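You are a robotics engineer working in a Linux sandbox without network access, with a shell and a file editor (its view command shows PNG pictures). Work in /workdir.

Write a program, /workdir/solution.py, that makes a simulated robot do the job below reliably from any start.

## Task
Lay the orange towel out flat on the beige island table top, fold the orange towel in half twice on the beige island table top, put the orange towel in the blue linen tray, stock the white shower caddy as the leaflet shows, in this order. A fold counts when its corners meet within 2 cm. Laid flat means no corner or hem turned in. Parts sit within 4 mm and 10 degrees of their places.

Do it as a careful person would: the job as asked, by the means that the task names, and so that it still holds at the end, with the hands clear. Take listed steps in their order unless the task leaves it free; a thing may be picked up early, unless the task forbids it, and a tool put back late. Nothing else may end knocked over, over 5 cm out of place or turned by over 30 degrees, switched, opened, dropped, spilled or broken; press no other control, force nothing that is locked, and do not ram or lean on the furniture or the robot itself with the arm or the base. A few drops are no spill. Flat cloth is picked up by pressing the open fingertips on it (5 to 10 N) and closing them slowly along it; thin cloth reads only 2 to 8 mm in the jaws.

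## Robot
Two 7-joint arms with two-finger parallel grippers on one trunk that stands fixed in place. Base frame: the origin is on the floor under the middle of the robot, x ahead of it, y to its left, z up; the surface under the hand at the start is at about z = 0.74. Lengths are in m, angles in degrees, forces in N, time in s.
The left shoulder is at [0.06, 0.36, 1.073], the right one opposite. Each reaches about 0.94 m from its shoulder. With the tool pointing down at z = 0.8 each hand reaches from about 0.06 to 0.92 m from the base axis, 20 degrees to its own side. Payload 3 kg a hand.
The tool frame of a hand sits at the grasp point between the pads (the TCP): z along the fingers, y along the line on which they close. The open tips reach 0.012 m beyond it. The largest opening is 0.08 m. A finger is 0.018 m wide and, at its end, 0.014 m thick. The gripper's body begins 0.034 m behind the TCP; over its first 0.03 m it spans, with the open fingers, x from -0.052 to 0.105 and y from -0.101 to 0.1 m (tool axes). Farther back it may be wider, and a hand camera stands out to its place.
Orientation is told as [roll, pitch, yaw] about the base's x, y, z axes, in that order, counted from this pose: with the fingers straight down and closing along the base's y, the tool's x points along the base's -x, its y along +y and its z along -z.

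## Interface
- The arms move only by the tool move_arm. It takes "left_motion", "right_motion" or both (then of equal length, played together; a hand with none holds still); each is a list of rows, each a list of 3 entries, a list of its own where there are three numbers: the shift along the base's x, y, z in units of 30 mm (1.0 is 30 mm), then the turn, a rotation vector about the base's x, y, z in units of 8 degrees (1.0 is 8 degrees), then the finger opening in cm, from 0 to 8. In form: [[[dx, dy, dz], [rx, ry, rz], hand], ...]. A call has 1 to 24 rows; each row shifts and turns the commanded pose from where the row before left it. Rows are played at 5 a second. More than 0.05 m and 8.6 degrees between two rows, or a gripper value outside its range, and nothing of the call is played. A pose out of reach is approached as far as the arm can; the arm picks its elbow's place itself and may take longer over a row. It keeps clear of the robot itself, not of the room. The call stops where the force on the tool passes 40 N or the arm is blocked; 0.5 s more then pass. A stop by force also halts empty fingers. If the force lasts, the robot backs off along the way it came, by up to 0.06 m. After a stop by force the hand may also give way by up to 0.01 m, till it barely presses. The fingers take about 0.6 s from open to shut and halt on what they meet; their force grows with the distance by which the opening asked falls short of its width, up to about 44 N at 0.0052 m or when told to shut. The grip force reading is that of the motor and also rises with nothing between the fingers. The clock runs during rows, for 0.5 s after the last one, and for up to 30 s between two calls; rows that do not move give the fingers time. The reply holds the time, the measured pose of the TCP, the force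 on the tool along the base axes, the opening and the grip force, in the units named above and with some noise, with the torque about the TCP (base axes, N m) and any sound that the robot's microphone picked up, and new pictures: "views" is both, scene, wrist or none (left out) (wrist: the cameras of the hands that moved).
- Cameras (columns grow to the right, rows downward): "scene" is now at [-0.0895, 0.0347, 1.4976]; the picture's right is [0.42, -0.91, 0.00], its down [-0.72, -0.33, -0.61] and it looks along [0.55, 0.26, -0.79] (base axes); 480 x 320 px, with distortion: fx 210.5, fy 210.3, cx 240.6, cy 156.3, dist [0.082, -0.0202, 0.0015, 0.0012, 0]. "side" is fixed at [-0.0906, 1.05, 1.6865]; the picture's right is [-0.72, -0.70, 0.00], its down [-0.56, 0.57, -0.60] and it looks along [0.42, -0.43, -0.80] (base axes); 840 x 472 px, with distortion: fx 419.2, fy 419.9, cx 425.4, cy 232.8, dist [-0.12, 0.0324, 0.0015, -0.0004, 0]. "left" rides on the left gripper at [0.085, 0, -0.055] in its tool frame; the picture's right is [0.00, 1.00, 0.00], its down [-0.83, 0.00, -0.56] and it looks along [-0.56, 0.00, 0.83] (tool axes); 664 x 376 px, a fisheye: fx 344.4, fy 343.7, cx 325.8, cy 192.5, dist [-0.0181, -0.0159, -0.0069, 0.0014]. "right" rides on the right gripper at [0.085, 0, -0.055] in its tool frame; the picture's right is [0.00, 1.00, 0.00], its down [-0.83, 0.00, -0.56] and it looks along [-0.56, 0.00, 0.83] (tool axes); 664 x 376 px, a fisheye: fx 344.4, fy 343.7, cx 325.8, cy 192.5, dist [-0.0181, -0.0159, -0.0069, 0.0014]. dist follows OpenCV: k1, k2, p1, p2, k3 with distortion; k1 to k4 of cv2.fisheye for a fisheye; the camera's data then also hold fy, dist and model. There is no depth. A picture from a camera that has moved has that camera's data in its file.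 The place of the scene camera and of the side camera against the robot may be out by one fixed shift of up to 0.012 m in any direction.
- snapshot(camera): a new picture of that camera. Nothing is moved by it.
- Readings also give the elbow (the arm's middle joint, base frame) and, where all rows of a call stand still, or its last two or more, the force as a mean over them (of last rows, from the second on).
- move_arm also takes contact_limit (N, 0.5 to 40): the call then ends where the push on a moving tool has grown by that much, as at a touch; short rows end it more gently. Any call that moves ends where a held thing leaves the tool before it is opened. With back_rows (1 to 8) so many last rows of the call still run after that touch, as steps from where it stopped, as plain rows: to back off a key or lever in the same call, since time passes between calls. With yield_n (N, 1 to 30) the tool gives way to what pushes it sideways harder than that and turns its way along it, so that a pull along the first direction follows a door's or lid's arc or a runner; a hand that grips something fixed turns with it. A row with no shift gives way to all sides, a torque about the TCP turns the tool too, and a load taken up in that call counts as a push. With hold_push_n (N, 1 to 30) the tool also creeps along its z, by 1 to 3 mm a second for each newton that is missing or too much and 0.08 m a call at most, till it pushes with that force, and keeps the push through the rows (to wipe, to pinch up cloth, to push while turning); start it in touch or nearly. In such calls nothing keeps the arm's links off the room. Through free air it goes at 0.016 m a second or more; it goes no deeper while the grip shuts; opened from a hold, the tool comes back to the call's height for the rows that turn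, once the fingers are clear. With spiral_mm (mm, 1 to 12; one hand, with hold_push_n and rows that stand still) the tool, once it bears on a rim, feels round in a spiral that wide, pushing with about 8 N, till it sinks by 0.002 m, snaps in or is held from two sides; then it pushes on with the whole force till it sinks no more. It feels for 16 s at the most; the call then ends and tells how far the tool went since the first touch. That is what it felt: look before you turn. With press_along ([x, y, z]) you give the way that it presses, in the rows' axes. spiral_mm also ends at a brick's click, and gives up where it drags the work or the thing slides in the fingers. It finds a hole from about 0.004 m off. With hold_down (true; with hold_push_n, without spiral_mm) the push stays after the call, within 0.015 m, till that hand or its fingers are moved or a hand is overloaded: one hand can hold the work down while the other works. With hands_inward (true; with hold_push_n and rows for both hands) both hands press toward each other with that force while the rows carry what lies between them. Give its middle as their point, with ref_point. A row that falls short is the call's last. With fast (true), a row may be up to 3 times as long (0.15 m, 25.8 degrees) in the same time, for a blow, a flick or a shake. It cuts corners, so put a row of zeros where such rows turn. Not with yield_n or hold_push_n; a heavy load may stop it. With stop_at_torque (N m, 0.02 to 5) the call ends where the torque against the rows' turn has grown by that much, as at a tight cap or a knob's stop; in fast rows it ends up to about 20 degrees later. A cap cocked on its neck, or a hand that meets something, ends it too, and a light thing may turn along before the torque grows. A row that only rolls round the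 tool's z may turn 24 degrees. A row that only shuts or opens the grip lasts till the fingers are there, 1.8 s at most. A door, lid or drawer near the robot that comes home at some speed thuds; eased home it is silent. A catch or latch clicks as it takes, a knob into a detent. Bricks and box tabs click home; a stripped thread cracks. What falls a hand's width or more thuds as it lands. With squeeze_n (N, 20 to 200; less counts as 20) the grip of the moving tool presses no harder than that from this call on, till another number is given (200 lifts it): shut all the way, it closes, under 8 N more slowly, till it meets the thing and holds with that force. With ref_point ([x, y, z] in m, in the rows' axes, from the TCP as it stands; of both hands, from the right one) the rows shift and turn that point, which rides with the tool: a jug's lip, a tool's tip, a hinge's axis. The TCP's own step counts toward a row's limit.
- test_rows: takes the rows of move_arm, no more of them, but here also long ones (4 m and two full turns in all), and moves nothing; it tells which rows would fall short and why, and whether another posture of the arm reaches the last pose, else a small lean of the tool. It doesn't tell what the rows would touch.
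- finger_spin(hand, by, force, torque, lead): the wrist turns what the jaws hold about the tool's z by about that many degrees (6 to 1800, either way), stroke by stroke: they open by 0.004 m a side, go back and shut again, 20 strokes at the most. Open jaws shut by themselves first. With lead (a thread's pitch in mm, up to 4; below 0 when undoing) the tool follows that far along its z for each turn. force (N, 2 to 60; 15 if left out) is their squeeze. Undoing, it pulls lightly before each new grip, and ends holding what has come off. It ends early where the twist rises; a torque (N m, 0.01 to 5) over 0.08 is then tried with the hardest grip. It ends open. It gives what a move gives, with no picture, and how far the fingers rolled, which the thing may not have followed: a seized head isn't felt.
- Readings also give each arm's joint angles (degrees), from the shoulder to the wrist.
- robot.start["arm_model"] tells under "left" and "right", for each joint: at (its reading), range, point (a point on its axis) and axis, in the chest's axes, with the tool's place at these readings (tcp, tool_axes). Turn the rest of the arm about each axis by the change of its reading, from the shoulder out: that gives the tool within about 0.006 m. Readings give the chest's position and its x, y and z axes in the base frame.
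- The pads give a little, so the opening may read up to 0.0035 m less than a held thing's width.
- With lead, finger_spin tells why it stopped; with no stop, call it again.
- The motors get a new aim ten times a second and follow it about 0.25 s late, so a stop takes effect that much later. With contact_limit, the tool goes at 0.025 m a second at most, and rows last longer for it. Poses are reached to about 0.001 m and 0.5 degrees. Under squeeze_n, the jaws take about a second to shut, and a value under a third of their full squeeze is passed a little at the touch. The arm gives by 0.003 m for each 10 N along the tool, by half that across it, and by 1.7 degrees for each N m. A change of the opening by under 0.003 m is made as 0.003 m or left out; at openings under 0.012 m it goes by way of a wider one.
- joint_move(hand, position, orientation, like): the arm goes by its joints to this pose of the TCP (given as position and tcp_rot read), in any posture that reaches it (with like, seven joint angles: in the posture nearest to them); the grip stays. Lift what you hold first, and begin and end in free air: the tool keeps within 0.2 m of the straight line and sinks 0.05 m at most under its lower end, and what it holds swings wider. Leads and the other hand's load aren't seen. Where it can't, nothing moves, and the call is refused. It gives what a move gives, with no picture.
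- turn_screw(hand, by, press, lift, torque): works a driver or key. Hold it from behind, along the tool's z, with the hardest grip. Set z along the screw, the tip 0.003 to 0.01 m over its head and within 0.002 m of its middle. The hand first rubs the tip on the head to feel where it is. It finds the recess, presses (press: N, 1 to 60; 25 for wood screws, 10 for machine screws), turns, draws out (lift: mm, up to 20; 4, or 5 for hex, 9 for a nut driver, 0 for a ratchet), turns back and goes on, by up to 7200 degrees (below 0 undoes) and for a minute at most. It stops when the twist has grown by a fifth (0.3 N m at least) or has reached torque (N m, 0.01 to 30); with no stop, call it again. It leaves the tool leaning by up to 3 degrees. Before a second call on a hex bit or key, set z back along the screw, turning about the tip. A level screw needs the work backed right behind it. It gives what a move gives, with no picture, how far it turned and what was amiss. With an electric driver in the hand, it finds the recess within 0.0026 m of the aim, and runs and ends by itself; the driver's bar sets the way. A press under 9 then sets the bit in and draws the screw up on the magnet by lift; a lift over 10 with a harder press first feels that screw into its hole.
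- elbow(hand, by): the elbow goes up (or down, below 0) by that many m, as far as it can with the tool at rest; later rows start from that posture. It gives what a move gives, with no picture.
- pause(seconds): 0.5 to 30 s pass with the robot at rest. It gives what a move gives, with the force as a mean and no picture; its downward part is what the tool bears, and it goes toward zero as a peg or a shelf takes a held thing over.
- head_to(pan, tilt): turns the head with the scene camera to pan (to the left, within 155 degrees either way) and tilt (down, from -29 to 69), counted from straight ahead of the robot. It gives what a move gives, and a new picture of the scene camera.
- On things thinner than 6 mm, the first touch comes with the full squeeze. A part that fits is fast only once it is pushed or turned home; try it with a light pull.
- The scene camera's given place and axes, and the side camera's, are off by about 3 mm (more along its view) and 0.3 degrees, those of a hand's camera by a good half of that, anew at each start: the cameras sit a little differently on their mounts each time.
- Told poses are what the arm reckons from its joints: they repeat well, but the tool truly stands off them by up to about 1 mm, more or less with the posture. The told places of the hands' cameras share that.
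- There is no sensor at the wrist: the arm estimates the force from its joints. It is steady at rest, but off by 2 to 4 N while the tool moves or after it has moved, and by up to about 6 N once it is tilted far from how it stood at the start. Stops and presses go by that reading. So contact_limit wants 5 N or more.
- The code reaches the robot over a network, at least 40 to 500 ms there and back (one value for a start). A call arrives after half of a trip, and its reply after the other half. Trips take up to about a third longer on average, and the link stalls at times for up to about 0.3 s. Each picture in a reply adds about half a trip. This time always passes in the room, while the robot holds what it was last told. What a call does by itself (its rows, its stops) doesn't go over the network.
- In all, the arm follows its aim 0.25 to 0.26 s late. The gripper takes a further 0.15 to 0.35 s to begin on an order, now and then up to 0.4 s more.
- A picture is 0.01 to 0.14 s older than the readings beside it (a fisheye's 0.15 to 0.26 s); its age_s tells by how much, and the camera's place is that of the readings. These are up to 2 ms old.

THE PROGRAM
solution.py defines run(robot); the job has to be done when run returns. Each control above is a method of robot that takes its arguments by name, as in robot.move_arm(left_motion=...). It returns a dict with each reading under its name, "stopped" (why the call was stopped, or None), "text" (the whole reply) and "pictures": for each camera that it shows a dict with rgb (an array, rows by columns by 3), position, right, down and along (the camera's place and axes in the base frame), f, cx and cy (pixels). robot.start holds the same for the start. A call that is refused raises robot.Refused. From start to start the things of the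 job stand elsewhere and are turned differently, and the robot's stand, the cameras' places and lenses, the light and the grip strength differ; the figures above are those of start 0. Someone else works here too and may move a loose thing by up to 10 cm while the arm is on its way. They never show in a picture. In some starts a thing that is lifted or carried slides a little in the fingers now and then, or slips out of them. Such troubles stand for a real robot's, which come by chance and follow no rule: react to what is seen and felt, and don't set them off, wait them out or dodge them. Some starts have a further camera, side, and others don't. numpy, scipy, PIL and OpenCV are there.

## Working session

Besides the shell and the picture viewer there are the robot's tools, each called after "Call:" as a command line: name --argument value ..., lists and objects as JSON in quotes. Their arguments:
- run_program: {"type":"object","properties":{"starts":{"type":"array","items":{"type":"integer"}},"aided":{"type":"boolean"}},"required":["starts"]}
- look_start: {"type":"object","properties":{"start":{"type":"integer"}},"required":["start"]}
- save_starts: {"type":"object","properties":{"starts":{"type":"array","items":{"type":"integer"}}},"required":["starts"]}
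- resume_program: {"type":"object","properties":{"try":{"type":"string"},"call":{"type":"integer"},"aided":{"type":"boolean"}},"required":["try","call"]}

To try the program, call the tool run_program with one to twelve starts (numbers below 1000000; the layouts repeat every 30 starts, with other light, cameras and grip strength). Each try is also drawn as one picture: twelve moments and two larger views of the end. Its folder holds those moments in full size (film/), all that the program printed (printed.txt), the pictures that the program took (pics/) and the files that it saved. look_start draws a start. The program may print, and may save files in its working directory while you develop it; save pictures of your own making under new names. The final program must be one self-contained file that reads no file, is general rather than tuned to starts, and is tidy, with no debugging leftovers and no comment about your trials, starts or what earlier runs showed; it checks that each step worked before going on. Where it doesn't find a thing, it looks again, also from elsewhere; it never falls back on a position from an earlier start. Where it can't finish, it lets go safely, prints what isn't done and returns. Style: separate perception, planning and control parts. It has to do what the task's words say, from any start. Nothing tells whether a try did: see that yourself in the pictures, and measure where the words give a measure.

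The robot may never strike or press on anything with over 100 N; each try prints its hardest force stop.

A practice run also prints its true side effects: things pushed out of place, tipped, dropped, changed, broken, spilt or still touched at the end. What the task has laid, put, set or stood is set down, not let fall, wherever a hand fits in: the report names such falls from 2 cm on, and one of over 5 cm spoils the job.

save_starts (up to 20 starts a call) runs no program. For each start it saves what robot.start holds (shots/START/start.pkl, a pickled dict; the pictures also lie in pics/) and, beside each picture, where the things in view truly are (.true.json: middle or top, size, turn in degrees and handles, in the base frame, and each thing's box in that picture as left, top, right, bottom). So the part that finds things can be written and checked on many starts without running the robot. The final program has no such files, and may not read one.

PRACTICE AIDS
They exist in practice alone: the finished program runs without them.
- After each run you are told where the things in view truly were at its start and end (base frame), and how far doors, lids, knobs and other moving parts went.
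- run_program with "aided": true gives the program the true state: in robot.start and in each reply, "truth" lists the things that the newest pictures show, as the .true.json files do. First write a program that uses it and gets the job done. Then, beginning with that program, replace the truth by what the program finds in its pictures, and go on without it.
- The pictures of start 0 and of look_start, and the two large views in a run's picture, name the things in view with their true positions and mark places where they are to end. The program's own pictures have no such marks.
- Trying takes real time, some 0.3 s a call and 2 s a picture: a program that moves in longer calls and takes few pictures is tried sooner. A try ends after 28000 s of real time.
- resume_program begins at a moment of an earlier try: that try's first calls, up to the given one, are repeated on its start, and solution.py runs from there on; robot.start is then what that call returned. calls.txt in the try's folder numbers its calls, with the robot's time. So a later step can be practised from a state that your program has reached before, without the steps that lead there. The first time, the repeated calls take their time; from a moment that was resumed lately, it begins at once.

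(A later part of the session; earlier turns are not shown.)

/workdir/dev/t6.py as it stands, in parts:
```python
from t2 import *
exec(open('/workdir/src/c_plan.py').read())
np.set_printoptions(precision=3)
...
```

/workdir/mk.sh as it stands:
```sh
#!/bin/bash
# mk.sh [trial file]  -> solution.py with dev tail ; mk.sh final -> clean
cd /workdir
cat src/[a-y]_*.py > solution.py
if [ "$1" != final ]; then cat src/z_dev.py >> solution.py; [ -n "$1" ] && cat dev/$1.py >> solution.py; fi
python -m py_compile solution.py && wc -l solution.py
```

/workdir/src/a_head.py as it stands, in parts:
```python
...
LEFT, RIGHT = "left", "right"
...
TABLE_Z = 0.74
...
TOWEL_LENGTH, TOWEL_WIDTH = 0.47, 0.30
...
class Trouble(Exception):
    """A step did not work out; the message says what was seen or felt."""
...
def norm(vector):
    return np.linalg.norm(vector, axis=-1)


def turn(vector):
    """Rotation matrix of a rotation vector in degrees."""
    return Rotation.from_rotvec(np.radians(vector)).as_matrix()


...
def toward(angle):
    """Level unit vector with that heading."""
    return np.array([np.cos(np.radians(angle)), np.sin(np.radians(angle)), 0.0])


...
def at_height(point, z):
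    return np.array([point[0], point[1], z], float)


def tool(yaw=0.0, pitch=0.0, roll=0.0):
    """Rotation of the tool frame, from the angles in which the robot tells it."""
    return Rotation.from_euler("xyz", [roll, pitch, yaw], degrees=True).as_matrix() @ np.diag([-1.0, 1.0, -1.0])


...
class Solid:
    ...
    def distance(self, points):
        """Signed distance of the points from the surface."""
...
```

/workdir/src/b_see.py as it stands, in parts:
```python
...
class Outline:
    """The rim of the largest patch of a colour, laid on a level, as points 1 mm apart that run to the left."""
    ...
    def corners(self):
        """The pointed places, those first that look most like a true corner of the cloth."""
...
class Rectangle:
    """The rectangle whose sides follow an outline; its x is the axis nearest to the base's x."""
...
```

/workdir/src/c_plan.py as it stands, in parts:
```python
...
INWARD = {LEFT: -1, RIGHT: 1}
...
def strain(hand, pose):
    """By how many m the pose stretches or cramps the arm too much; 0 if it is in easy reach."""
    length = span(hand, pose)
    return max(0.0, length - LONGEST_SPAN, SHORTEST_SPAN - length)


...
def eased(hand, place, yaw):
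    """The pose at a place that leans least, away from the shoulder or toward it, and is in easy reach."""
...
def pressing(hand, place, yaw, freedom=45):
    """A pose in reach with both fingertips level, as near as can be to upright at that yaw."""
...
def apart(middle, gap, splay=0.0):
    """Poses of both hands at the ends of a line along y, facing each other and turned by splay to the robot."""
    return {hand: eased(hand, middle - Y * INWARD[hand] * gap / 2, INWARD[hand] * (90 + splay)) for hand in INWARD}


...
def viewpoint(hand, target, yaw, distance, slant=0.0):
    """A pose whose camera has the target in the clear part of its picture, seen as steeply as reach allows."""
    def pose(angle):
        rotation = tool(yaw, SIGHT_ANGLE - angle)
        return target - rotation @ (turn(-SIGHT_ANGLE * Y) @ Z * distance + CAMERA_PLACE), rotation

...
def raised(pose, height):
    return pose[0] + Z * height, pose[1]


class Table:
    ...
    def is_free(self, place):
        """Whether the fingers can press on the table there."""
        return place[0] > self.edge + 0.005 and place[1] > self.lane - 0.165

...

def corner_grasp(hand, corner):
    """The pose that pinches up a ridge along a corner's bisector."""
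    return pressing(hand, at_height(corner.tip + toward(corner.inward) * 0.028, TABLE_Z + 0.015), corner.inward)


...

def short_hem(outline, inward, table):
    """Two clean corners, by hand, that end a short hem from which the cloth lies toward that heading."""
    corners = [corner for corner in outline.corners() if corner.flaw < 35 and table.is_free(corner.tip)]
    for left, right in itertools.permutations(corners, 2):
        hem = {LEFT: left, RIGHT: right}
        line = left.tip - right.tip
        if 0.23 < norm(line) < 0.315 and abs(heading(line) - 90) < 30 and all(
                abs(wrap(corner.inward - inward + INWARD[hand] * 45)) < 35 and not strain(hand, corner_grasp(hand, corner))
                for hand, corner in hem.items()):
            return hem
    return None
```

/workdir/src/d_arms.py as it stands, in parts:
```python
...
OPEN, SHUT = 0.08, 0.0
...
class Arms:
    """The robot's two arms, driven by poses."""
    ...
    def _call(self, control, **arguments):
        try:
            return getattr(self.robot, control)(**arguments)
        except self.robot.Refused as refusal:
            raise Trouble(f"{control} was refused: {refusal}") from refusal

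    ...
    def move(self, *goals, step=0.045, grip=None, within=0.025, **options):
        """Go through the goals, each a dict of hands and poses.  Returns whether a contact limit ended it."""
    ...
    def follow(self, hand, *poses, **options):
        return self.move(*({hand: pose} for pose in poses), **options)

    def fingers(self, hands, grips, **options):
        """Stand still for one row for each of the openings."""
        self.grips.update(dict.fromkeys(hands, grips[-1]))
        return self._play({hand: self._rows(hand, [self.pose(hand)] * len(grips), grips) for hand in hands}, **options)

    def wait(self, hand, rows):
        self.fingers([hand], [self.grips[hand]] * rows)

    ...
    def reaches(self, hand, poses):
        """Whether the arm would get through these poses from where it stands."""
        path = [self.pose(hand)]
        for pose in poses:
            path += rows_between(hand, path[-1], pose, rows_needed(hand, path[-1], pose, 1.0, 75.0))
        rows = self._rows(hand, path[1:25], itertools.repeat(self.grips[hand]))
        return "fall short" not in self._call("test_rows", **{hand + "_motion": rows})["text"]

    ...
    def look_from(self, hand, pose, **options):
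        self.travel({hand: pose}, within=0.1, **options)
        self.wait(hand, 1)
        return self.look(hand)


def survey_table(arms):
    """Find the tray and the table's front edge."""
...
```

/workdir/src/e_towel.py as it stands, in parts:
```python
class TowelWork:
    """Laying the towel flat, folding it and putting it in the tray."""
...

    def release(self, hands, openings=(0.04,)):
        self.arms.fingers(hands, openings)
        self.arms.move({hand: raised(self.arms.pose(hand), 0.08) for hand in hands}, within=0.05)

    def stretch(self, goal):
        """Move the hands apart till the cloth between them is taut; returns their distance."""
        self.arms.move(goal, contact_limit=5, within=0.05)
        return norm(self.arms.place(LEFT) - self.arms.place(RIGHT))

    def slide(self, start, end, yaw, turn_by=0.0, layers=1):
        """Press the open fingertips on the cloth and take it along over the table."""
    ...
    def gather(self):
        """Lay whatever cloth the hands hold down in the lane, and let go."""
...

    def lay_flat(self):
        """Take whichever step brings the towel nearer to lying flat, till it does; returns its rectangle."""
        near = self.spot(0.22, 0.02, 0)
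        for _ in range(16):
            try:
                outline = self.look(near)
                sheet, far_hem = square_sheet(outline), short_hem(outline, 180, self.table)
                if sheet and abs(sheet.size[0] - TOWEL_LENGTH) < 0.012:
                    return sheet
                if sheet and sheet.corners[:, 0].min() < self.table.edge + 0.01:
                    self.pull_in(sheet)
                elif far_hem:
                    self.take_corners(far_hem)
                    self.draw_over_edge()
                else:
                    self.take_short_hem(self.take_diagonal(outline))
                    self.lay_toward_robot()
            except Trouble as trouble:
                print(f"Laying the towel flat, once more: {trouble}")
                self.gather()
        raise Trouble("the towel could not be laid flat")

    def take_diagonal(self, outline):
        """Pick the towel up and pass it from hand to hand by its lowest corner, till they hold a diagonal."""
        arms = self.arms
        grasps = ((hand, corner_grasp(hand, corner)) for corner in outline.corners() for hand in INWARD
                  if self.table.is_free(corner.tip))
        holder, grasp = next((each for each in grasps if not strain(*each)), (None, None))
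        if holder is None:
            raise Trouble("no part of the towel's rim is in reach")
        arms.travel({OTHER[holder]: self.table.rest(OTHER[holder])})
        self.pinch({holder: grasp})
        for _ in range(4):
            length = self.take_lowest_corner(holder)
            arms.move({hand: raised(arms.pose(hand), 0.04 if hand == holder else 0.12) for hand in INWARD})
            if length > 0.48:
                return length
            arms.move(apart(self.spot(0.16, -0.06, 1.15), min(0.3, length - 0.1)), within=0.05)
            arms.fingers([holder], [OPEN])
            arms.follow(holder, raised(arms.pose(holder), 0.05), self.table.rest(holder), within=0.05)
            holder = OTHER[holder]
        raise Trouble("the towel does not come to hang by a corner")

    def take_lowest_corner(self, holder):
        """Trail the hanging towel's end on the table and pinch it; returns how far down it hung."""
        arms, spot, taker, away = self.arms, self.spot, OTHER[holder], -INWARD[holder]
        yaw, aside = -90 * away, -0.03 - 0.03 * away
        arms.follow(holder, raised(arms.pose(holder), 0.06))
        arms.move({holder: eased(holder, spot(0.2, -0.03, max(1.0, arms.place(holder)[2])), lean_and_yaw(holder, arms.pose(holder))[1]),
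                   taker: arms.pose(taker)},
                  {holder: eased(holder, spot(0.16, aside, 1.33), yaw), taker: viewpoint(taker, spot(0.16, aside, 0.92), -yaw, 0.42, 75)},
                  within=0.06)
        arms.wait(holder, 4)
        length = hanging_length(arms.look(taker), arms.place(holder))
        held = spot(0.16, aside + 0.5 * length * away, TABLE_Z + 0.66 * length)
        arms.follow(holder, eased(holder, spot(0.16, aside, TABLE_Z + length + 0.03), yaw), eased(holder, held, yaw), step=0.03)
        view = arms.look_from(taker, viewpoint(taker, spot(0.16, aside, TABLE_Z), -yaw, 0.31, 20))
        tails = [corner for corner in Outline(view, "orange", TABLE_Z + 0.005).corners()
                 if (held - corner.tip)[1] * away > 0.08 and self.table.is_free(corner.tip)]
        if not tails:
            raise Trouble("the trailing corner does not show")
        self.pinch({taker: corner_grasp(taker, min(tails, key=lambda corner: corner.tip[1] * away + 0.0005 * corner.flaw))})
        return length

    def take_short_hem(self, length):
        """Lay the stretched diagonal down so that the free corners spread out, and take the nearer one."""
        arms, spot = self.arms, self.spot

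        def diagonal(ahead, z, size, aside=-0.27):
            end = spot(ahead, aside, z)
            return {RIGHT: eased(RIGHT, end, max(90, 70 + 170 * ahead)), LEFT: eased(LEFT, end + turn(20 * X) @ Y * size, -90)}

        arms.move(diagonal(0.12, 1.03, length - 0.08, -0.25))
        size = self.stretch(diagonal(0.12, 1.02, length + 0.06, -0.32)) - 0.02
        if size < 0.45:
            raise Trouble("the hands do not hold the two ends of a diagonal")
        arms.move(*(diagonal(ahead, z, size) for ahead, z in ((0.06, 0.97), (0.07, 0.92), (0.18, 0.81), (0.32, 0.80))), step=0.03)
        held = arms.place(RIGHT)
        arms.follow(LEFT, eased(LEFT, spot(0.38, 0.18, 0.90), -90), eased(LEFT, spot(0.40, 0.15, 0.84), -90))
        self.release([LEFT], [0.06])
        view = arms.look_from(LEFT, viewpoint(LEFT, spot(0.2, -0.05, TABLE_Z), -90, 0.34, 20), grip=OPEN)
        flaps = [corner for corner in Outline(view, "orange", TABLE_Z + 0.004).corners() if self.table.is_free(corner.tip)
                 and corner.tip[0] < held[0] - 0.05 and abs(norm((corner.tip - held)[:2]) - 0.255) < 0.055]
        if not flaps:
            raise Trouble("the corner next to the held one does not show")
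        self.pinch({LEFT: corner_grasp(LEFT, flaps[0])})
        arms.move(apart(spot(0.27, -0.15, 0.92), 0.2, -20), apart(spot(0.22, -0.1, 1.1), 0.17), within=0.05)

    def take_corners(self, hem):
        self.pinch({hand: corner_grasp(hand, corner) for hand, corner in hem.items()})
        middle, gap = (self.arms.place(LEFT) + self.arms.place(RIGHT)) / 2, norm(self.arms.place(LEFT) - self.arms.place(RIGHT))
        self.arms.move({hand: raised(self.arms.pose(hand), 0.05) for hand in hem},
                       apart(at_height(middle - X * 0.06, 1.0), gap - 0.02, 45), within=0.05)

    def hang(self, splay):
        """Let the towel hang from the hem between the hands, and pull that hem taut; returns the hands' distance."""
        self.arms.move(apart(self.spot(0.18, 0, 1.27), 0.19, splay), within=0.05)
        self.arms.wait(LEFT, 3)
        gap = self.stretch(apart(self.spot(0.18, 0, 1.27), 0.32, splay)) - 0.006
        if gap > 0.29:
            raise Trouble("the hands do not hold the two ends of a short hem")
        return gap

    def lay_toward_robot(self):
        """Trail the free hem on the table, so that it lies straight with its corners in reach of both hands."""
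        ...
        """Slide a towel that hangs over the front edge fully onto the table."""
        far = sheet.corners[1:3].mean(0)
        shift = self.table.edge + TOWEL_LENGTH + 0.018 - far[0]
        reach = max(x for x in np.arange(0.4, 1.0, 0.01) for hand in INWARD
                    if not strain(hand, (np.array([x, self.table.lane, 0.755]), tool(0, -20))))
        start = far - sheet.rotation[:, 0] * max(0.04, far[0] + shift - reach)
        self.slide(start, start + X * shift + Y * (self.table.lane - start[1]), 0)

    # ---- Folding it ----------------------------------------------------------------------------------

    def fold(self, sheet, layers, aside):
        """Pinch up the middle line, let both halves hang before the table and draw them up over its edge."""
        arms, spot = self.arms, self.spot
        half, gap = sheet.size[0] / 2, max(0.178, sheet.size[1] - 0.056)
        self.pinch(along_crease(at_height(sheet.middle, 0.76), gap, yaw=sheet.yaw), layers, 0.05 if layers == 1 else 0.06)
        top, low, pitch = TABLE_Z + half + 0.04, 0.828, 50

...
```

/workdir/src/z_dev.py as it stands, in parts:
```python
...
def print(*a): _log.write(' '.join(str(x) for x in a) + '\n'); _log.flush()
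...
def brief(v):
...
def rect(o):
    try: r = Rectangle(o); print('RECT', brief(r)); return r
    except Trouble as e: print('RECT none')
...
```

View /workdir/tmp/a.png

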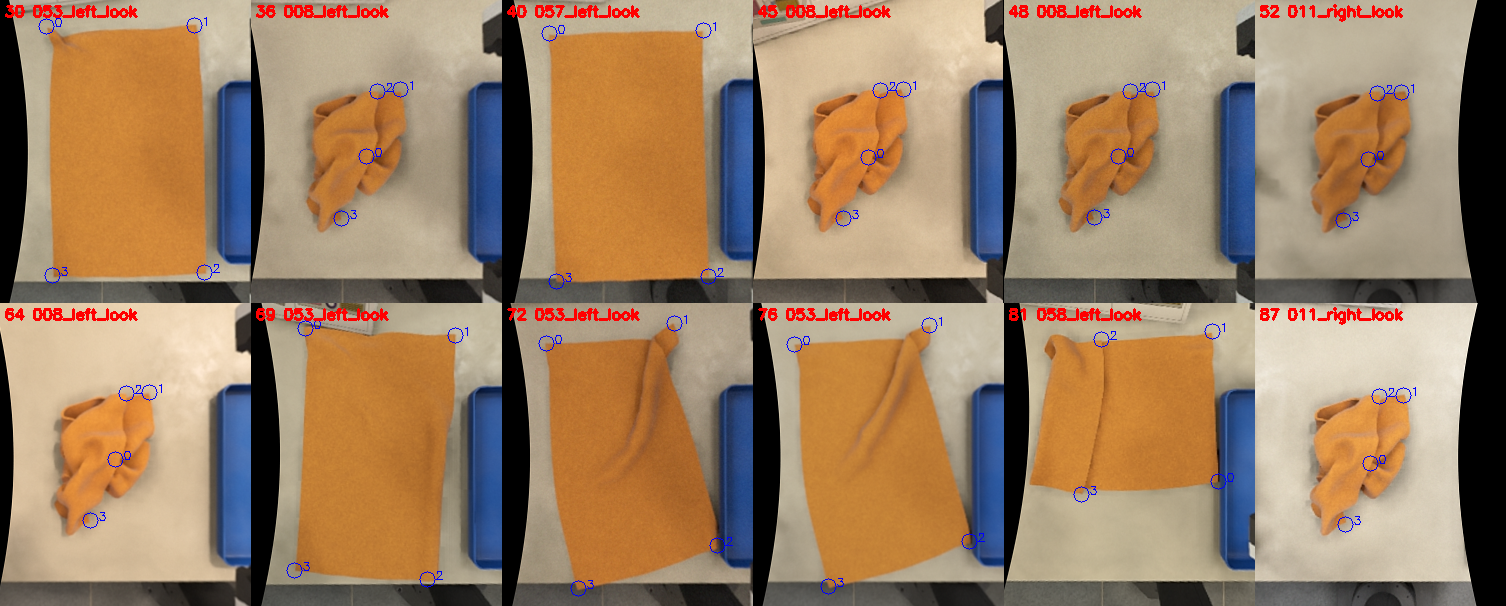

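```bash
cd /workdir; python - <<'EOF'
p='src/e_towel.py'; s=open(p).read()
a=s.index("    def lay_flat("); b=s.index("    def take_diagonal(")
s=s[:a]+'''    def lay_flat(self):
        """Draw the towel up over the table's edge by a short hem till it lies flat; returns its rectangle.

        A corner that was pinched on the wrong face comes out twisted.  The trailing corners come out
        clean, though, and by way of them the far corners get clean too.
        """
        outline = None
        for _ in range(8):
            try:
                outline = outline or self.look(self.spot(0.24, 0.02, 0))
                sheet, near_hem = flat_sheet(outline), short_hem(outline, 0, self.table)
                if sheet:
                    return sheet
                if near_hem:
                    self.take_corners(near_hem, -45)
                    self.lay_toward_robot()
                    outline = self.look(self.spot(0.16, 0, 0))
                far_hem = short_hem(outline, 180, self.table)
                if far_hem:
                    self.take_corners(far_hem, 45)
                else:
                    self.take_short_hem(self.take_diagonal(outline))
                self.draw_over_edge()
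                outline = self.pull_in()
            except Trouble as trouble:
                print(f"Laying the towel flat, once more: {trouble}")
                self.gather()
                outline = None
        raise Trouble("the towel could not be laid flat")

'''+s[b:]
s=s.replace('''        held = spot(0.16, aside + 0.5 * length * away, TABLE_Z + 0.66 * length)
''','''        held = spot(0.16, aside + (0.14 + 0.24 * length) * away, TABLE_Z + max(0.12, length - 0.18))
''')
s=s.replace('''        self.pinch({taker: corner_grasp(taker, min(tails, key=lambda corner: corner.tip[1] * away + 0.0005 * corner.flaw))})
''','''        self.pinch_corner(taker, min(tails, key=lambda corner: corner.tip[1] * away + 0.0005 * corner.flaw))
''')
s=s.replace('''    def release(self, hands''','''    def pinch_corner(self, hand, corner):
        """Pinch a corner, turned from its bisector as far as it takes to keep clear of the other hand."""
        for change in (0, 20, -20, 40, -40):
            grasp = corner_grasp(hand, corner, change)
            if self.arms.reaches(hand, [raised(grasp, height) for height in (0.16, 0.13, 0.1, 0.07, 0.04, 0.01)]):
                return self.pinch({hand: grasp})
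        raise Trouble(f"the {hand} hand cannot get at the corner")

    def release(self, hands''')
a=s.index("    def take_short_hem("); b=s.index("    # ---- Folding it")
s=s[:a]+'''    def take_short_hem(self, length):
        """Lay the stretched diagonal down so that the free corners spread out, and take the nearer one."""
        arms, spot = self.arms, self.spot

        def diagonal(ahead, z, size, aside=-0.27, yaw=90):
            end = spot(ahead, aside, z)
            return {RIGHT: eased(RIGHT, end, yaw), LEFT: eased(LEFT, end + turn(20 * X) @ Y * size, -90)}

        arms.move(diagonal(0.30, 1.03, length - 0.08, -0.25))
        size = self.stretch(diagonal(0.30, 1.02, length + 0.06, -0.32)) - 0.02
        if size < 0.45:
            raise Trouble("the hands do not hold the two ends of a diagonal")
        arms.move(diagonal(0.39, 0.97, size), diagonal(0.38, 0.92, size), diagonal(0.28, 0.81, size),
                  diagonal(0.15, 0.80, size, yaw=60), step=0.03, within=0.05)
        held = arms.place(RIGHT)
        arms.follow(LEFT, eased(LEFT, spot(0.12, 0.18, 0.90), -90), eased(LEFT, spot(0.10, 0.15, 0.84), -90))
        self.release([LEFT], [0.06])
        view = arms.look_from(LEFT, viewpoint(LEFT, spot(0.27, -0.05, TABLE_Z), -90, 0.34, 20), grip=OPEN)
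        flaps = [corner for corner in Outline(view, "orange", TABLE_Z + 0.004).corners() if self.table.is_free(corner.tip)
                 and corner.tip[0] > held[0] + 0.05 and abs(norm((corner.tip - held)[:2]) - 0.25) < 0.055]
        if not flaps:
            raise Trouble("the corner next to the held one does not show")
        self.pinch_corner(LEFT, flaps[0])
        arms.move({hand: raised(arms.pose(hand), 0.05) for hand in INWARD}, apart(spot(0.22, -0.14, 0.95), 0.22, 25),
                  apart(spot(0.2, -0.09, 1.1), 0.19, 30), within=0.05)

    def take_corners(self, hem, splay):
        arms = self.arms
        self.pinch({hand: corner_grasp(hand, corner) for hand, corner in hem.items()})
        gap = norm(arms.place(LEFT) - arms.place(RIGHT))
        arms.move({hand: raised(arms.pose(hand), 0.05) for hand in hem}, apart(self.spot(0.18, 0, 1.0), gap - 0.02, splay), within=0.05)

    def hang(self, splay):
        """Let the towel hang from the hem between the hands, and pull that hem taut; returns the hands' distance."""
        self.arms.move(apart(self.spot(0.18, 0, 1.27), 0.19, splay), within=0.05)
        self.arms.wait(LEFT, 3)
        gap = self.stretch(apart(self.spot(0.18, 0, 1.27), 0.32, splay)) - 0.006
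        if gap > 0.29:
            raise Trouble("the hands do not hold the two ends of a short hem")
        return gap

    def lay_toward_robot(self):
        """Trail the free hem over the table, so that it lies straight with its corners in reach of both hands."""
        gap = self.hang(-30)
        self.arms.move(apart(self.spot(0.42, 0, 1.23), gap, -30), within=0.1)
        self.arms.move(*(apart(self.spot(ahead, 0, z), gap, -30) for ahead, z in
                         ((0.34, 1.185), (0.12, 1.12), (0.04, 1.0), (0.03, 0.88), (0.06, 0.79))), step=0.03, within=0.05)
        self.release(list(INWARD))

    def draw_over_edge(self):
        """Hang the towel before the table and draw it up over the front edge, which smooths it."""
        arms, spot, gap = self.arms, self.spot, self.hang(45)
        arms.move(apart(spot(-0.04, 0, 1.27), gap, 45), step=0.03)
        arms.wait(LEFT, 3)
        farthest = max(ahead for ahead in np.arange(0.2, 0.44, 0.01)
                       if all(pose[1][2, 2] < -0.99 for pose in apart(spot(ahead, 0, 0.765), gap, 45).values()))
        arc = [spot(radius * np.cos(np.radians(angle)), 0, TABLE_Z + radius * np.sin(np.radians(angle)))
               for angle, radius in ((95, 0.32), (70, 0.29), (45, 0.28), (22, 0.28))]
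        arms.move(*(apart(middle, gap, 45) for middle in (*arc, spot(farthest - 0.03, 0, 0.78), spot(farthest, 0, 0.76))), step=0.03)
        arms.fingers(list(INWARD), [SHUT] * 2, hold_push_n=4)
        arms.move({hand: (arms.place(hand) - Y * side * 0.004, arms.pose(hand)[1]) for hand, side in INWARD.items()},
                  grip=0.055, step=0.002, hold_push_n=4)
        self.release(list(INWARD), [0.055])

    def pull_in(self):
        """Slide the towel on till none of it hangs over the front edge; returns its outline."""
        edge, lane = self.table.edge, self.table.lane
        reach = max(x for x in np.arange(0.4, 1.0, 0.01) for hand in INWARD
                    if not strain(hand, (np.array([x, lane, 0.755]), tool(0, -20))))
        for _ in range(4):
            outline = self.look(self.spot(0.24, 0, 0))
            far = np.percentile(outline.points[:, 0], 88)
            if outline.points[:, 0].min() > edge - 0.002 or far > edge + TOWEL_LENGTH + 0.03:
                break
            shift = max(0.02, edge + TOWEL_LENGTH + 0.016 - far)
            x = min(far - 0.05, reach - shift)
            across = outline.points[np.abs(outline.points[:, 0] - x) < 0.02, 1]
            self.slide(np.array([x, (across.min() + across.max()) / 2, 0]), np.array([x + shift, lane, 0]), 0)
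        return outline

'''+s[b:]
open(p,'w').write(s)

p='src/c_plan.py'; s=open(p).read()
a=s.index("def corner_grasp("); b=s.index("def short_hem(")
s=s[:a]+'''def corner_grasp(hand, corner, change=0.0):
    """The pose that pinches up a ridge along a corner's bisector, or turned from it by so much."""
    place = at_height(corner.tip + toward(corner.inward) * 0.034, TABLE_Z + 0.015)
    return pressing(hand, place, corner.inward + change, 0 if change else 45)


def flat_sheet(outline):
    """The outline's rectangle if it has the towel's full size, with straight sides and no corner turned in."""
    try:
        sheet = Rectangle(outline)
    except Trouble:
        return None
    full = np.abs(sheet.size - (TOWEL_LENGTH, TOWEL_WIDTH - 0.005)).max() < 0.012
    return sheet if full and sheet.bulge < 0.012 and sheet.corner_gaps.max() < 0.009 else None


'''+s[b:]
s=s.replace("return place[0] > self.edge + 0.005 and","return place[0] > self.edge - 0.008 and")
open(p,'w').write(s)
p='src/d_arms.py'; s=open(p).read()
s=s.replace('''        return "fall short" not in self._call("test_rows", **{hand + "_motion": rows})["text"]''','''        return "every row is in reach" in self._call("test_rows", **{hand + "_motion": rows})["text"]''')
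open(p,'w').write(s)
EOF
cat > dev/x2.py <<'EOF'
_look = TowelWork.look
def look(self, *a, **k):
    o = _look(self, *a, **k); rect(o); print('CORNERS', [(c.tip[:2].round(3).tolist(), round(c.inward), round(c.flaw)) for c in o.corners()]); return o
TowelWork.look = look
_pinch = TowelWork.pinch
def pinch(self, poses, *a, **k):
    _pinch(self, poses, *a, **k); SPY[0].tag = 'held'
    for h in poses: self.arms.look(h)
    if SPY[0].last['time'] > 215: raise RuntimeError('enough')
TowelWork.pinch = pinch
def trial(robot):
    arms = Arms(robot); table = survey_table(arms); print(brief(table))
    w = TowelWork(arms, table)
    w.lay_flat()
EOF
./mk.sh x2; grep -rh "every row is in reach" runs/*/log.txt runs/*/printed.txt | head -2 | cut -c1-200
```

```text
1370 solution.py
0 0.12 every row is in reach
0 0.11 every row is in reach
```

Call:
run_program --starts '[30,36,40,45,48,52,64,69,42,46,51,87]' --aided true

```text
start 30: the program ran to its end; ended at 233 s after 117 calls; force stops 0; side effects: sc towel is still touched; picture: runs/033_start30/film.png
truly, at the start (base frame, m): orange towel middle [0.525, 0.354, 0.763], its own corners [[0.516, 0.32, 0.742], [0.643, 0.255, 0.752], [0.636, 0.3, 0.773], [0.398, 0.368, 0.743]], 24% lying open; beige island table top top [0.674, 0.485, 0.74], turned -90.0 degrees; blue linen tray top [0.49, 0.015, 0.744], turned -90.0 degrees; green shampoo bottle middle [0.498, 0.566, 0.797], turned -45.0 degrees; blue shower gel bottle middle [0.416, 0.884, 0.757], turned -179.0 degrees; orange lotion bottle middle [0.384, 0.648, 0.797], turned -7.0 degrees; purple deodorant bottle middle [0.331, 0.735, 0.787], turned 111.0 degrees; pink soap bar middle [0.354, 0.837, 0.769], turned -70.0 degrees; yellow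 nail brush middle [0.326, 0.61, 0.773], turned -104.0 degrees; blue linen tray middle [0.49, 0.015, 0.757], turned -90.0 degrees; shower stock board middle [0.475, 0.685, 0.745], turned -90.0 degrees; white shower caddy middle [0.561, 0.7, 0.767], turned -90.0 degrees
truly, at the end (base frame, m): orange towel middle [0.436, 0.436, 0.857], its own corners [[0.445, 0.414, 0.743], [0.454, 0.242, 0.759], [0.407, 0.537, 0.852], [0.44, 0.543, 1.085]], 31% lying open; beige island table top top [0.674, 0.485, 0.74], turned -90.0 degrees; blue linen tray top [0.49, 0.015, 0.744], turned -90.0 degrees; green shampoo bottle middle [0.498, 0.566, 0.797], turned -45.0 degrees; blue shower gel bottle middle [0.416, 0.884, 0.757], turned -179.0 degrees; orange lotion bottle middle [0.384, 0.648, 0.797], turned -7.0 degrees; purple deodorant bottle middle [0.331, 0.735, 0.787], turned 111.0 degrees; pink soap bar middle [0.354, 0.837, 0.769], turned -70.0 degrees; yellow nail brush middle [0.326, 0.61, 0.773], turned -104.0 degrees; blue linen tray middle [0.49, 0.015, 0.757], turned -90.0 degrees; shower stock board middle [0.475, 0.685, 0.745], turned -90.0 degrees; white shower caddy middle [0.561, 0.7, 0.767], turned -90.0 degrees

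start 36: the program ran to its end; ended at 223 s after 105 calls; force stops 0; side effects: sc towel is still touched; picture: runs/033_start36/film.png
truly, at the start (base frame, m): orange towel middle [0.525, 0.355, 0.763], its own corners [[0.516, 0.32, 0.742], [0.643, 0.256, 0.752], [0.635, 0.3, 0.773], [0.398, 0.368, 0.743]], 24% lying open; beige island table top top [0.674, 0.485, 0.74], turned -90.0 degrees; blue linen tray top [0.49, 0.015, 0.744], turned -90.0 degrees; green shampoo bottle middle [0.443, 0.562, 0.797], turned -111.0 degrees; blue shower gel bottle middle [0.462, 0.744, 0.797], turned 25.0 degrees; orange lotion bottle middle [0.477, 0.682, 0.797], turned -159.0 degrees; purple deodorant bottle middle [0.385, 0.606, 0.787], turned 9.0 degrees; pink soap bar middle [0.336, 0.734, 0.773], turned 150.0 degrees; yellow nail brush middle [0.449, 0.622, 0.773], turned 12.0 degrees; blue linen tray middle [0.49, 0.015, 0.757], turned -90.0 degrees
truly, at the end (base frame, m): orange towel middle [0.428, 0.258, 0.759], its own corners [[0.563, 0.176, 0.752], [0.411, 0.012, 0.797], [0.472, 0.429, 0.743], [0.439, 0.515, 0.748]], 35% lying open; beige island table top top [0.674, 0.485, 0.74], turned -90.0 degrees; blue linen tray top [0.49, 0.015, 0.744], turned -90.0 degrees; green shampoo bottle middle [0.443, 0.562, 0.797], turned -111.0 degrees; blue shower gel bottle middle [0.462, 0.744, 0.797], turned 25.0 degrees; orange lotion bottle middle [0.477, 0.682, 0.797], turned -159.0 degrees; purple deodorant bottle middle [0.385, 0.606, 0.787], turned 9.0 degrees; pink soap bar middle [0.336, 0.734, 0.773], turned 150.0 degrees; yellow nail brush middle [0.449, 0.622, 0.773], turned 12.0 degrees; blue linen tray middle [0.49, 0.015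, 0.757], turned -90.0 degrees

start 40: the program ran to its end; ended at 131 s after 66 calls; force stops 0; side effects: none; picture: runs/033_start40/film.png
truly, at the start (base frame, m): orange towel middle [0.625, 0.304, 0.763], its own corners [[0.616, 0.27, 0.742], [0.743, 0.205, 0.752], [0.736, 0.25, 0.773], [0.498, 0.318, 0.743]], 24% lying open; beige island table top top [0.774, 0.435, 0.74], turned -90.0 degrees; blue linen tray top [0.59, -0.035, 0.744], turned -90.0 degrees; green shampoo bottle middle [0.628, 0.509, 0.797], turned 13.0 degrees; blue shower gel bottle middle [0.527, 0.764, 0.797], turned 76.0 degrees; orange lotion bottle middle [0.475, 0.615, 0.797], turned 151.0 degrees; purple deodorant bottle middle [0.535, 0.553, 0.787], turned 34.0 degrees; pink soap bar middle [0.451, 0.717, 0.773], turned -15.0 degrees; yellow nail brush middle [0.427, 0.548, 0.773], turned -139.0 degrees; blue linen tray middle [0.59, -0.035, 0.757], turned -90.0 degrees; shower stock board middle [0.575, 0.635, 0.745], turned -90.0 degrees; white shower caddy middle [0.661, 0.65, 0.767], turned -90.0 degrees
truly, at the end (base frame, m): orange towel middle [0.627, 0.256, 0.743], its own corners [[0.387, 0.111, 0.743], [0.387, 0.404, 0.743], [0.864, 0.401, 0.749], [0.858, 0.105, 0.75]], 100% lying open; beige island table top top [0.774, 0.435, 0.74], turned -90.0 degrees; blue linen tray top [0.59, -0.035, 0.744], turned -90.0 degrees; green shampoo bottle middle [0.628, 0.509, 0.797], turned 13.0 degrees; blue shower gel bottle middle [0.527, 0.764, 0.797], turned 76.0 degrees; orange lotion bottle middle [0.475, 0.615, 0.797], turned 151.0 degrees; purple deodorant bottle middle [0.535, 0.553, 0.787], turned 34.0 degrees; pink soap bar middle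 [0.451, 0.717, 0.773], turned -15.0 degrees; yellow nail brush middle [0.427, 0.548, 0.773], turned -139.0 degrees; blue linen tray middle [0.59, -0.035, 0.757], turned -90.0 degrees

start 45: the program ran to its end; ended at 120 s after 62 calls; force stops 0; side effects: none; picture: runs/033_start45/film.png
truly, at the start (base frame, m): orange towel middle [0.525, 0.354, 0.763], its own corners [[0.516, 0.32, 0.742], [0.643, 0.255, 0.752], [0.636, 0.3, 0.773], [0.398, 0.368, 0.743]], 24% lying open; beige island table top top [0.674, 0.485, 0.74], turned -90.0 degrees; blue linen tray top [0.49, 0.015, 0.744], turned -90.0 degrees; green shampoo bottle middle [0.431, 0.609, 0.797], turned -112.0 degrees; blue shower gel bottle middle [0.441, 0.811, 0.797], turned 52.0 degrees; orange lotion bottle middle [0.445, 0.72, 0.797], turned -118.0 degrees; purple deodorant bottle middle [0.537, 0.564, 0.787], turned 123.0 degrees; pink soap bar middle [0.334, 0.787, 0.773], turned 175.0 degrees; yellow nail brush middle [0.365, 0.673, 0.773], turned -90.0 degrees; blue linen tray middle [0.49, 0.015, 0.757], turned -90.0 degrees; shower stock board middle [0.475, 0.685, 0.745], turned -90.0 degrees; white shower caddy middle [0.561, 0.7, 0.767], turned -90.0 degrees
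truly, at the end (base frame, m): orange towel middle [0.526, 0.301, 0.743], its own corners [[0.285, 0.157, 0.743], [0.289, 0.452, 0.743], [0.76, 0.441, 0.748], [0.759, 0.152, 0.746]], 100% lying open; beige island table top top [0.674, 0.485, 0.74], turned -90.0 degrees; blue linen tray top [0.49, 0.015, 0.744], turned -90.0 degrees; green shampoo bottle middle [0.431, 0.609, 0.797], turned -112.0 degrees; blue shower gel bottle middle [0.441, 0.811, 0.797], turned 52.0 degrees; orange lotion bottle middle [0.445, 0.72, 0.797], turned -118.0 degrees; purple deodorant bottle middle [0.537, 0.564, 0.787], turned 123.0 degrees; pink soap bar middle [0.334, 0.787, 0.773], turned 175.0 degrees; yellow nail brush middle [0.365, 0.673, 0.773], turned -90.0 degrees; blue linen tray middle [0.49, 0.015, 0.757], turned -90.0 degrees

start 48: the program ran to its end; ended at 112 s after 62 calls; force stops 0; side effects: none; picture: runs/033_start48/film.png
truly, at the start (base frame, m): orange towel middle [0.575, 0.305, 0.763], its own corners [[0.566, 0.27, 0.742], [0.693, 0.206, 0.752], [0.685, 0.25, 0.773], [0.448, 0.318, 0.743]], 24% lying open; beige island table top top [0.724, 0.435, 0.74], turned -90.0 degrees; blue linen tray top [0.54, -0.035, 0.744], turned -90.0 degrees; green shampoo bottle middle [0.493, 0.507, 0.797], turned -105.0 degrees; blue shower gel bottle middle [0.421, 0.631, 0.797], turned -79.0 degrees; orange lotion bottle middle [0.484, 0.601, 0.797], turned 26.0 degrees; purple deodorant bottle middle [0.38, 0.556, 0.787], turned 13.0 degrees; pink soap bar middle [0.377, 0.696, 0.773], turned -47.0 degrees; yellow nail brush middle [0.398, 0.805, 0.75], turned 46.0 degrees; blue linen tray middle [0.54, -0.035, 0.757], turned -90.0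 degrees; shower stock board middle [0.525, 0.635, 0.745], turned -90.0 degrees; white shower caddy middle [0.611, 0.65, 0.767], turned -90.0 degrees
truly, at the end (base frame, m): orange towel middle [0.578, 0.253, 0.743], its own corners [[0.338, 0.109, 0.743], [0.34, 0.402, 0.743], [0.812, 0.396, 0.748], [0.811, 0.103, 0.745]], 100% lying open; beige island table top top [0.724, 0.435, 0.74], turned -90.0 degrees; blue linen tray top [0.54, -0.035, 0.744], turned -90.0 degrees; green shampoo bottle middle [0.493, 0.507, 0.797], turned -105.0 degrees; blue shower gel bottle middle [0.421, 0.631, 0.797], turned -79.0 degrees; orange lotion bottle middle [0.484, 0.601, 0.797], turned 26.0 degrees; purple deodorant bottle middle [0.38, 0.556, 0.787], turned 13.0 degrees; pink soap bar middle [0.377, 0.696, 0.773], turned -47.0 degrees; yellow nail brush middle [0.398, 0.805, 0.75], turned 46.0 degrees; blue linen tray middle [0.54, -0.035, 0.757], turned -90.0 degrees

start 52: the program ran to its end; ended at 246 s after 135 calls; force stops 0; side effects: sc towel is still touched; picture: runs/033_start52/film.png
truly, at the start (base frame, m): orange towel middle [0.675, 0.005, 0.763], its own corners [[0.666, -0.03, 0.742], [0.793, -0.094, 0.752], [0.786, -0.05, 0.773], [0.548, 0.018, 0.743]], 24% lying open; beige island table top top [0.824, 0.135, 0.74], turned -90.0 degrees; blue linen tray top [0.64, -0.335, 0.744], turned -90.0 degrees; green shampoo bottle middle [0.639, 0.207, 0.797], turned -10.0 degrees; blue shower gel bottle middle [0.543, 0.457, 0.797], turned -114.0 degrees; orange lotion bottle middle [0.568, 0.338, 0.797], turned -61.0 degrees; purple deodorant bottle middle [0.621, 0.361, 0.787], turned 174.0 degrees; pink soap bar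 middle [0.462, 0.471, 0.77], turned 148.0 degrees; yellow nail brush middle [0.504, 0.281, 0.773], turned -173.0 degrees; shower stock board middle [0.625, 0.335, 0.745], turned -90.0 degrees; white shower caddy middle [0.711, 0.35, 0.767], turned -90.0 degrees; blue linen tray middle [0.64, -0.335, 0.757], turned -90.0 degrees
truly, at the end (base frame, m): orange towel middle [0.646, -0.021, 0.76], its own corners [[0.769, 0.012, 0.742], [0.631, -0.014, 0.743], [0.62, -0.079, 0.754], [0.623, -0.047, 0.767]], 23% lying open; beige island table top top [0.824, 0.135, 0.74], turned -90.0 degrees; blue linen tray top [0.64, -0.335, 0.744], turned -90.0 degrees; green shampoo bottle middle [0.639, 0.207, 0.797], turned -10.0 degrees; blue shower gel bottle middle [0.543, 0.457, 0.797], turned -114.0 degrees; orange lotion bottle middle [0.568, 0.338, 0.797], turned -61.0 degrees; purple deodorant bottle middle [0.621, 0.361, 0.787], turned 174.0 degrees; pink soap bar middle [0.462, 0.471, 0.77], turned 148.0 degrees; yellow nail brush middle [0.504, 0.281, 0.773], turned -173.0 degrees; blue linen tray middle [0.64, -0.335, 0.757], turned -90.0 degrees; white shower caddy middle [0.711, 0.35, 0.767], turned -90.0 degrees; scrubber roller kit board middle [0.745, 0.135, 0.435], turned -90.0 degrees; shower stock board middle [0.625, 0.335, 0.745], turned -90.0 degrees; caddy leaflet middle [1.087, 0.213, 0.873], turned -92.0 degrees; roller leaflet middle [0.876, -0.318, 0.563], turned 2.0 degrees

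start 64: the program ran to its end; ended at 257 s after 120 calls; force stops 0; side effects: none; picture: runs/033_start64/film.png
truly, at the start (base frame, m): orange towel middle [0.525, 0.405, 0.763], its own corners [[0.516, 0.37, 0.742], [0.643, 0.306, 0.752], [0.635, 0.35, 0.773], [0.398, 0.418, 0.743]], 24% lying open; beige island table top top [0.674, 0.535, 0.74], turned -90.0 degrees; blue linen tray top [0.49, 0.065, 0.744], turned -90.0 degrees; green shampoo bottle middle [0.462, 0.766, 0.797], turned 119.0 degrees; blue shower gel bottle middle [0.435, 0.852, 0.797], turned -100.0 degrees; orange lotion bottle middle [0.336, 0.657, 0.797], turned -77.0 degrees; purple deodorant bottle middle [0.5, 0.616, 0.787], turned 29.0 degrees; pink soap bar middle [0.44, 0.675, 0.773], turned -173.0 degrees; yellow nail brush middle [0.35, 0.744, 0.773], turned -84.0 degrees; blue linen tray middle [0.49, 0.065, 0.757], turned -90.0 degrees; shower stock board middle [0.475, 0.735, 0.745], turned -90.0 degrees
truly, at the end (base frame, m): orange towel middle [0.529, 0.354, 0.743], its own corners [[0.288, 0.213, 0.743], [0.292, 0.504, 0.744], [0.769, 0.497, 0.746], [0.763, 0.201, 0.744]], 100% lying open; beige island table top top [0.674, 0.535, 0.74], turned -90.0 degrees; blue linen tray top [0.49, 0.065, 0.744], turned -90.0 degrees; green shampoo bottle middle [0.462, 0.766, 0.797], turned 119.0 degrees; blue shower gel bottle middle [0.435, 0.852, 0.797], turned -100.0 degrees; orange lotion bottle middle [0.336, 0.657, 0.797], turned -77.0 degrees; purple deodorant bottle middle [0.5, 0.616, 0.787], turned 29.0 degrees; pink soap bar middle [0.44, 0.675, 0.773], turned -173.0 degrees; yellow nail brush middle [0.35, 0.744, 0.773], turned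 -84.0 degrees; blue linen tray middle [0.49, 0.065, 0.757], turned -90.0 degrees

start 69: the program ran to its end; ended at 121 s after 62 calls; force stops 0; side effects: none; picture: runs/033_start69/film.png
truly, at the start (base frame, m): orange towel middle [0.525, 0.354, 0.763], its own corners [[0.516, 0.32, 0.742], [0.643, 0.255, 0.752], [0.636, 0.3, 0.773], [0.398, 0.368, 0.743]], 24% lying open; beige island table top top [0.674, 0.485, 0.74], turned -90.0 degrees; blue linen tray top [0.49, 0.015, 0.744], turned -90.0 degrees; green shampoo bottle middle [0.402, 0.56, 0.797], turned -127.0 degrees; blue shower gel bottle middle [0.458, 0.748, 0.797], turned -146.0 degrees; orange lotion bottle middle [0.524, 0.557, 0.797], turned 98.0 degrees; purple deodorant bottle middle [0.43, 0.685, 0.787], turned 18.0 degrees; pink soap bar middle [0.367, 0.8, 0.773], turned -93.0 degrees; yellow nail brush middle [0.379, 0.633, 0.773], turned -162.0 degrees; blue linen tray middle [0.49, 0.015, 0.757], turned -90.0 degrees; shower stock board middle [0.475, 0.685, 0.745], turned -90.0 degrees; white shower caddy middle [0.561, 0.7, 0.767], turned -90.0 degrees
truly, at the end (base frame, m): orange towel middle [0.531, 0.301, 0.743], its own corners [[0.29, 0.159, 0.743], [0.295, 0.454, 0.743], [0.769, 0.44, 0.747], [0.765, 0.148, 0.744]], 100% lying open; beige island table top top [0.674, 0.485, 0.74], turned -90.0 degrees; blue linen tray top [0.49, 0.015, 0.744], turned -90.0 degrees; green shampoo bottle middle [0.402, 0.56, 0.797], turned -127.0 degrees; blue shower gel bottle middle [0.458, 0.748, 0.797], turned -146.0 degrees; orange lotion bottle middle [0.524, 0.557, 0.797], turned 98.0 degrees; purple deodorant bottle middle [0.43, 0.685, 0.787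], turned 18.0 degrees; pink soap bar middle [0.367, 0.8, 0.773], turned -93.0 degrees; yellow nail brush middle [0.379, 0.633, 0.773], turned -162.0 degrees; blue linen tray middle [0.49, 0.015, 0.757], turned -90.0 degrees

start 42: the program ran to its end; ended at 208 s after 106 calls; force stops 1, the hardest at 40 N; side effects: none; picture: runs/033_start42/film.png
truly, at the start (base frame, m): orange towel middle [0.525, 0.354, 0.763], its own corners [[0.516, 0.32, 0.742], [0.643, 0.255, 0.752], [0.636, 0.3, 0.773], [0.398, 0.368, 0.743]], 24% lying open; beige island table top top [0.674, 0.485, 0.74], turned -90.0 degrees; blue linen tray top [0.49, 0.015, 0.744], turned -90.0 degrees; green shampoo bottle middle [0.463, 0.575, 0.797], turned 26.0 degrees; blue shower gel bottle middle [0.407, 0.805, 0.797], turned 135.0 degrees; orange lotion bottle middle [0.409, 0.719, 0.797], turned 89.0 degrees; purple deodorant bottle middle [0.47, 0.665, 0.787], turned -30.0 degrees; pink soap bar middle [0.288, 0.803, 0.751], turned 86.0 degrees; yellow nail brush middle [0.352, 0.594, 0.773], turned -143.0 degrees; blue linen tray middle [0.49, 0.015, 0.757], turned -90.0 degrees; shower stock board middle [0.475, 0.685, 0.745], turned -90.0 degrees; white shower caddy middle [0.561, 0.7, 0.767], turned -90.0 degrees
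truly, at the end (base frame, m): orange towel middle [0.53, 0.303, 0.743], its own corners [[0.767, 0.156, 0.746], [0.766, 0.449, 0.75], [0.292, 0.453, 0.743], [0.292, 0.158, 0.743]], 100% lying open; beige island table top top [0.674, 0.485, 0.74], turned -90.0 degrees; blue linen tray top [0.49, 0.015, 0.744], turned -90.0 degrees; green shampoo bottle middle [0.463, 0.575, 0.797], turned 26.0 degrees; blue shower gel bottle middle [0.407, 0.805, 0.797], turned 135.0 degrees; orange lotion bottle middle [0.409, 0.719, 0.797], turned 89.0 degrees; purple deodorant bottle middle [0.47, 0.665, 0.787], turned -30.0 degrees; pink soap bar middle [0.288, 0.803, 0.751], turned 86.0 degrees; yellow nail brush middle [0.352, 0.594, 0.773], turned -143.0 degrees; blue linen tray middle [0.49, 0.015, 0.757], turned -90.0 degrees

start 46: the program ran to its end; ended at 119 s after 66 calls; force stops 0; side effects: none; picture: runs/033_start46/film.png
truly, at the start (base frame, m): orange towel middle [0.525, 0.354, 0.763], its own corners [[0.516, 0.32, 0.742], [0.643, 0.255, 0.752], [0.636, 0.3, 0.773], [0.398, 0.368, 0.743]], 24% lying open; beige island table top top [0.674, 0.485, 0.74], turned -90.0 degrees; blue linen tray top [0.49, 0.015, 0.744], turned -90.0 degrees; green shampoo bottle middle [0.432, 0.558, 0.797], turned 152.0 degrees; blue shower gel bottle middle [0.465, 0.805, 0.797], turned -69.0 degrees; orange lotion bottle middle [0.46, 0.71, 0.797], turned -121.0 degrees; purple deodorant bottle middle [0.507, 0.565, 0.787], turned -83.0 degrees; pink soap bar middle [0.346, 0.766, 0.773], turned 95.0 degrees; yellow nail brush middle [0.381, 0.655, 0.773], turned 15.0 degrees; shower stock board middle [0.475, 0.685, 0.745], turned -90.0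 degrees; blue linen tray middle [0.49, 0.015, 0.757], turned -90.0 degrees; white shower caddy middle [0.561, 0.7, 0.767], turned -90.0 degrees
truly, at the end (base frame, m): orange towel middle [0.535, 0.296, 0.743], its own corners [[0.301, 0.147, 0.743], [0.296, 0.44, 0.743], [0.768, 0.44, 0.746], [0.775, 0.151, 0.746]], 99% lying open; beige island table top top [0.674, 0.485, 0.74], turned -90.0 degrees; blue linen tray top [0.49, 0.015, 0.744], turned -90.0 degrees; green shampoo bottle middle [0.432, 0.558, 0.797], turned 152.0 degrees; blue shower gel bottle middle [0.465, 0.805, 0.797], turned -69.0 degrees; orange lotion bottle middle [0.46, 0.71, 0.797], turned -121.0 degrees; purple deodorant bottle middle [0.507, 0.565, 0.787], turned -83.0 degrees; pink soap bar middle [0.346, 0.766, 0.773], turned 95.0 degrees; yellow nail brush middle [0.381, 0.655, 0.773], turned 15.0 degrees; blue linen tray middle [0.49, 0.015, 0.757], turned -90.0 degrees

start 51: the program ran to its end; ended at 264 s after 137 calls; force stops 0; side effects: sc towel is still touched; picture: runs/033_start51/film.png
truly, at the start (base frame, m): orange towel middle [0.575, 0.254, 0.763], its own corners [[0.566, 0.22, 0.742], [0.693, 0.155, 0.752], [0.686, 0.2, 0.773], [0.448, 0.268, 0.743]], 24% lying open; beige island table top top [0.724, 0.385, 0.74], turned -90.0 degrees; blue linen tray top [0.54, -0.085, 0.744], turned -90.0 degrees; green shampoo bottle middle [0.503, 0.531, 0.797], turned -172.0 degrees; blue shower gel bottle middle [0.477, 0.648, 0.797], turned 158.0 degrees; orange lotion bottle middle [0.495, 0.588, 0.797], turned -90.0 degrees; purple deodorant bottle middle [0.431, 0.592, 0.787], turned -25.0 degrees; pink soap bar middle [0.425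, 0.511, 0.773], turned 10.0 degrees; yellow nail brush middle [0.485, 0.734, 0.769], turned 55.0 degrees; blue linen tray middle [0.54, -0.085, 0.757], turned -90.0 degrees; shower stock board middle [0.525, 0.585, 0.745], turned -90.0 degrees; white shower caddy middle [0.611, 0.6, 0.767], turned -90.0 degrees
truly, at the end (base frame, m): orange towel middle [0.592, 0.218, 0.746], its own corners [[0.827, 0.061, 0.761], [0.809, 0.338, 0.751], [0.344, 0.327, 0.756], [0.433, 0.313, 0.76]], 68% lying open; beige island table top top [0.724, 0.385, 0.74], turned -90.0 degrees; blue linen tray top [0.54, -0.085, 0.744], turned -90.0 degrees; green shampoo bottle middle [0.503, 0.531, 0.797], turned -172.0 degrees; blue shower gel bottle middle [0.477, 0.648, 0.797], turned 158.0 degrees; orange lotion bottle middle [0.495, 0.588, 0.797], turned -90.0 degrees; purple deodorant bottle middle [0.431, 0.592, 0.787], turned -25.0 degrees; pink soap bar middle [0.425, 0.511, 0.773], turned 10.0 degrees; yellow nail brush middle [0.485, 0.734, 0.769], turned 55.0 degrees; blue linen tray middle [0.54, -0.085, 0.757], turned -90.0 degrees; shower stock board middle [0.525, 0.585, 0.745], turned -90.0 degrees; white shower caddy middle [0.611, 0.6, 0.767], turned -90.0 degrees

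start 87: the program ran to its end; ended at 280 s after 156 calls; force stops 0; side effects: sc towel is still touched; picture: runs/033_start87/film.png
truly, at the start (base frame, m): orange towel middle [0.675, 0.005, 0.763], its own corners [[0.666, -0.03, 0.742], [0.793, -0.094, 0.752], [0.786, -0.05, 0.773], [0.548, 0.018, 0.743]], 24% lying open; beige island table top top [0.824, 0.135, 0.74], turned -90.0 degrees; blue linen tray top [0.64, -0.335, 0.744], turned -90.0 degrees; green shampoo bottle middle [0.62, 0.229, 0.797], turned -59.0 degrees; blue shower gel bottle middle [0.565, 0.411, 0.797], turned -61.0 degrees; orange lotion bottle middle [0.596, 0.311, 0.797], turned 179.0 degrees; purple deodorant bottle middle [0.504, 0.21, 0.787], turned 96.0 degrees; pink soap bar middle [0.622, 0.488, 0.769], turned 65.0 degrees; yellow nail brush middle [0.437, 0.312, 0.75], turned 53.0 degrees; shower stock board middle [0.625, 0.335, 0.745], turned -90.0 degrees; white shower caddy middle [0.711, 0.35, 0.767], turned -90.0 degrees
truly, at the end (base frame, m): orange towel middle [0.68, -0.049, 0.745], its own corners [[0.511, 0.012, 0.751], [0.444, 0.06, 0.757], [0.904, 0.08, 0.743], [0.921, -0.159, 0.762]], 70% lying open; beige island table top top [0.824, 0.135, 0.74], turned -90.0 degrees; blue linen tray top [0.64, -0.335, 0.744], turned -90.0 degrees; green shampoo bottle middle [0.62, 0.229, 0.797], turned -59.0 degrees; blue shower gel bottle middle [0.565, 0.411, 0.797], turned -61.0 degrees; orange lotion bottle middle [0.596, 0.311, 0.797], turned 179.0 degrees; purple deodorant bottle middle [0.504, 0.21, 0.787], turned 96.0 degrees; pink soap bar middle [0.622, 0.488, 0.769], turned 65.0 degrees; yellow nail brush middle [0.437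, 0.312, 0.75], turned 53.0 degrees; blue linen tray middle [0.64, -0.335, 0.757], turned -90.0 degrees; shower stock board middle [0.625, 0.335, 0.745], turned -90.0 degrees; white shower caddy middle [0.711, 0.35, 0.767], turned -90.0 degrees; scrubber roller kit board middle [0.745, 0.135, 0.435], turned -90.0 degrees
```

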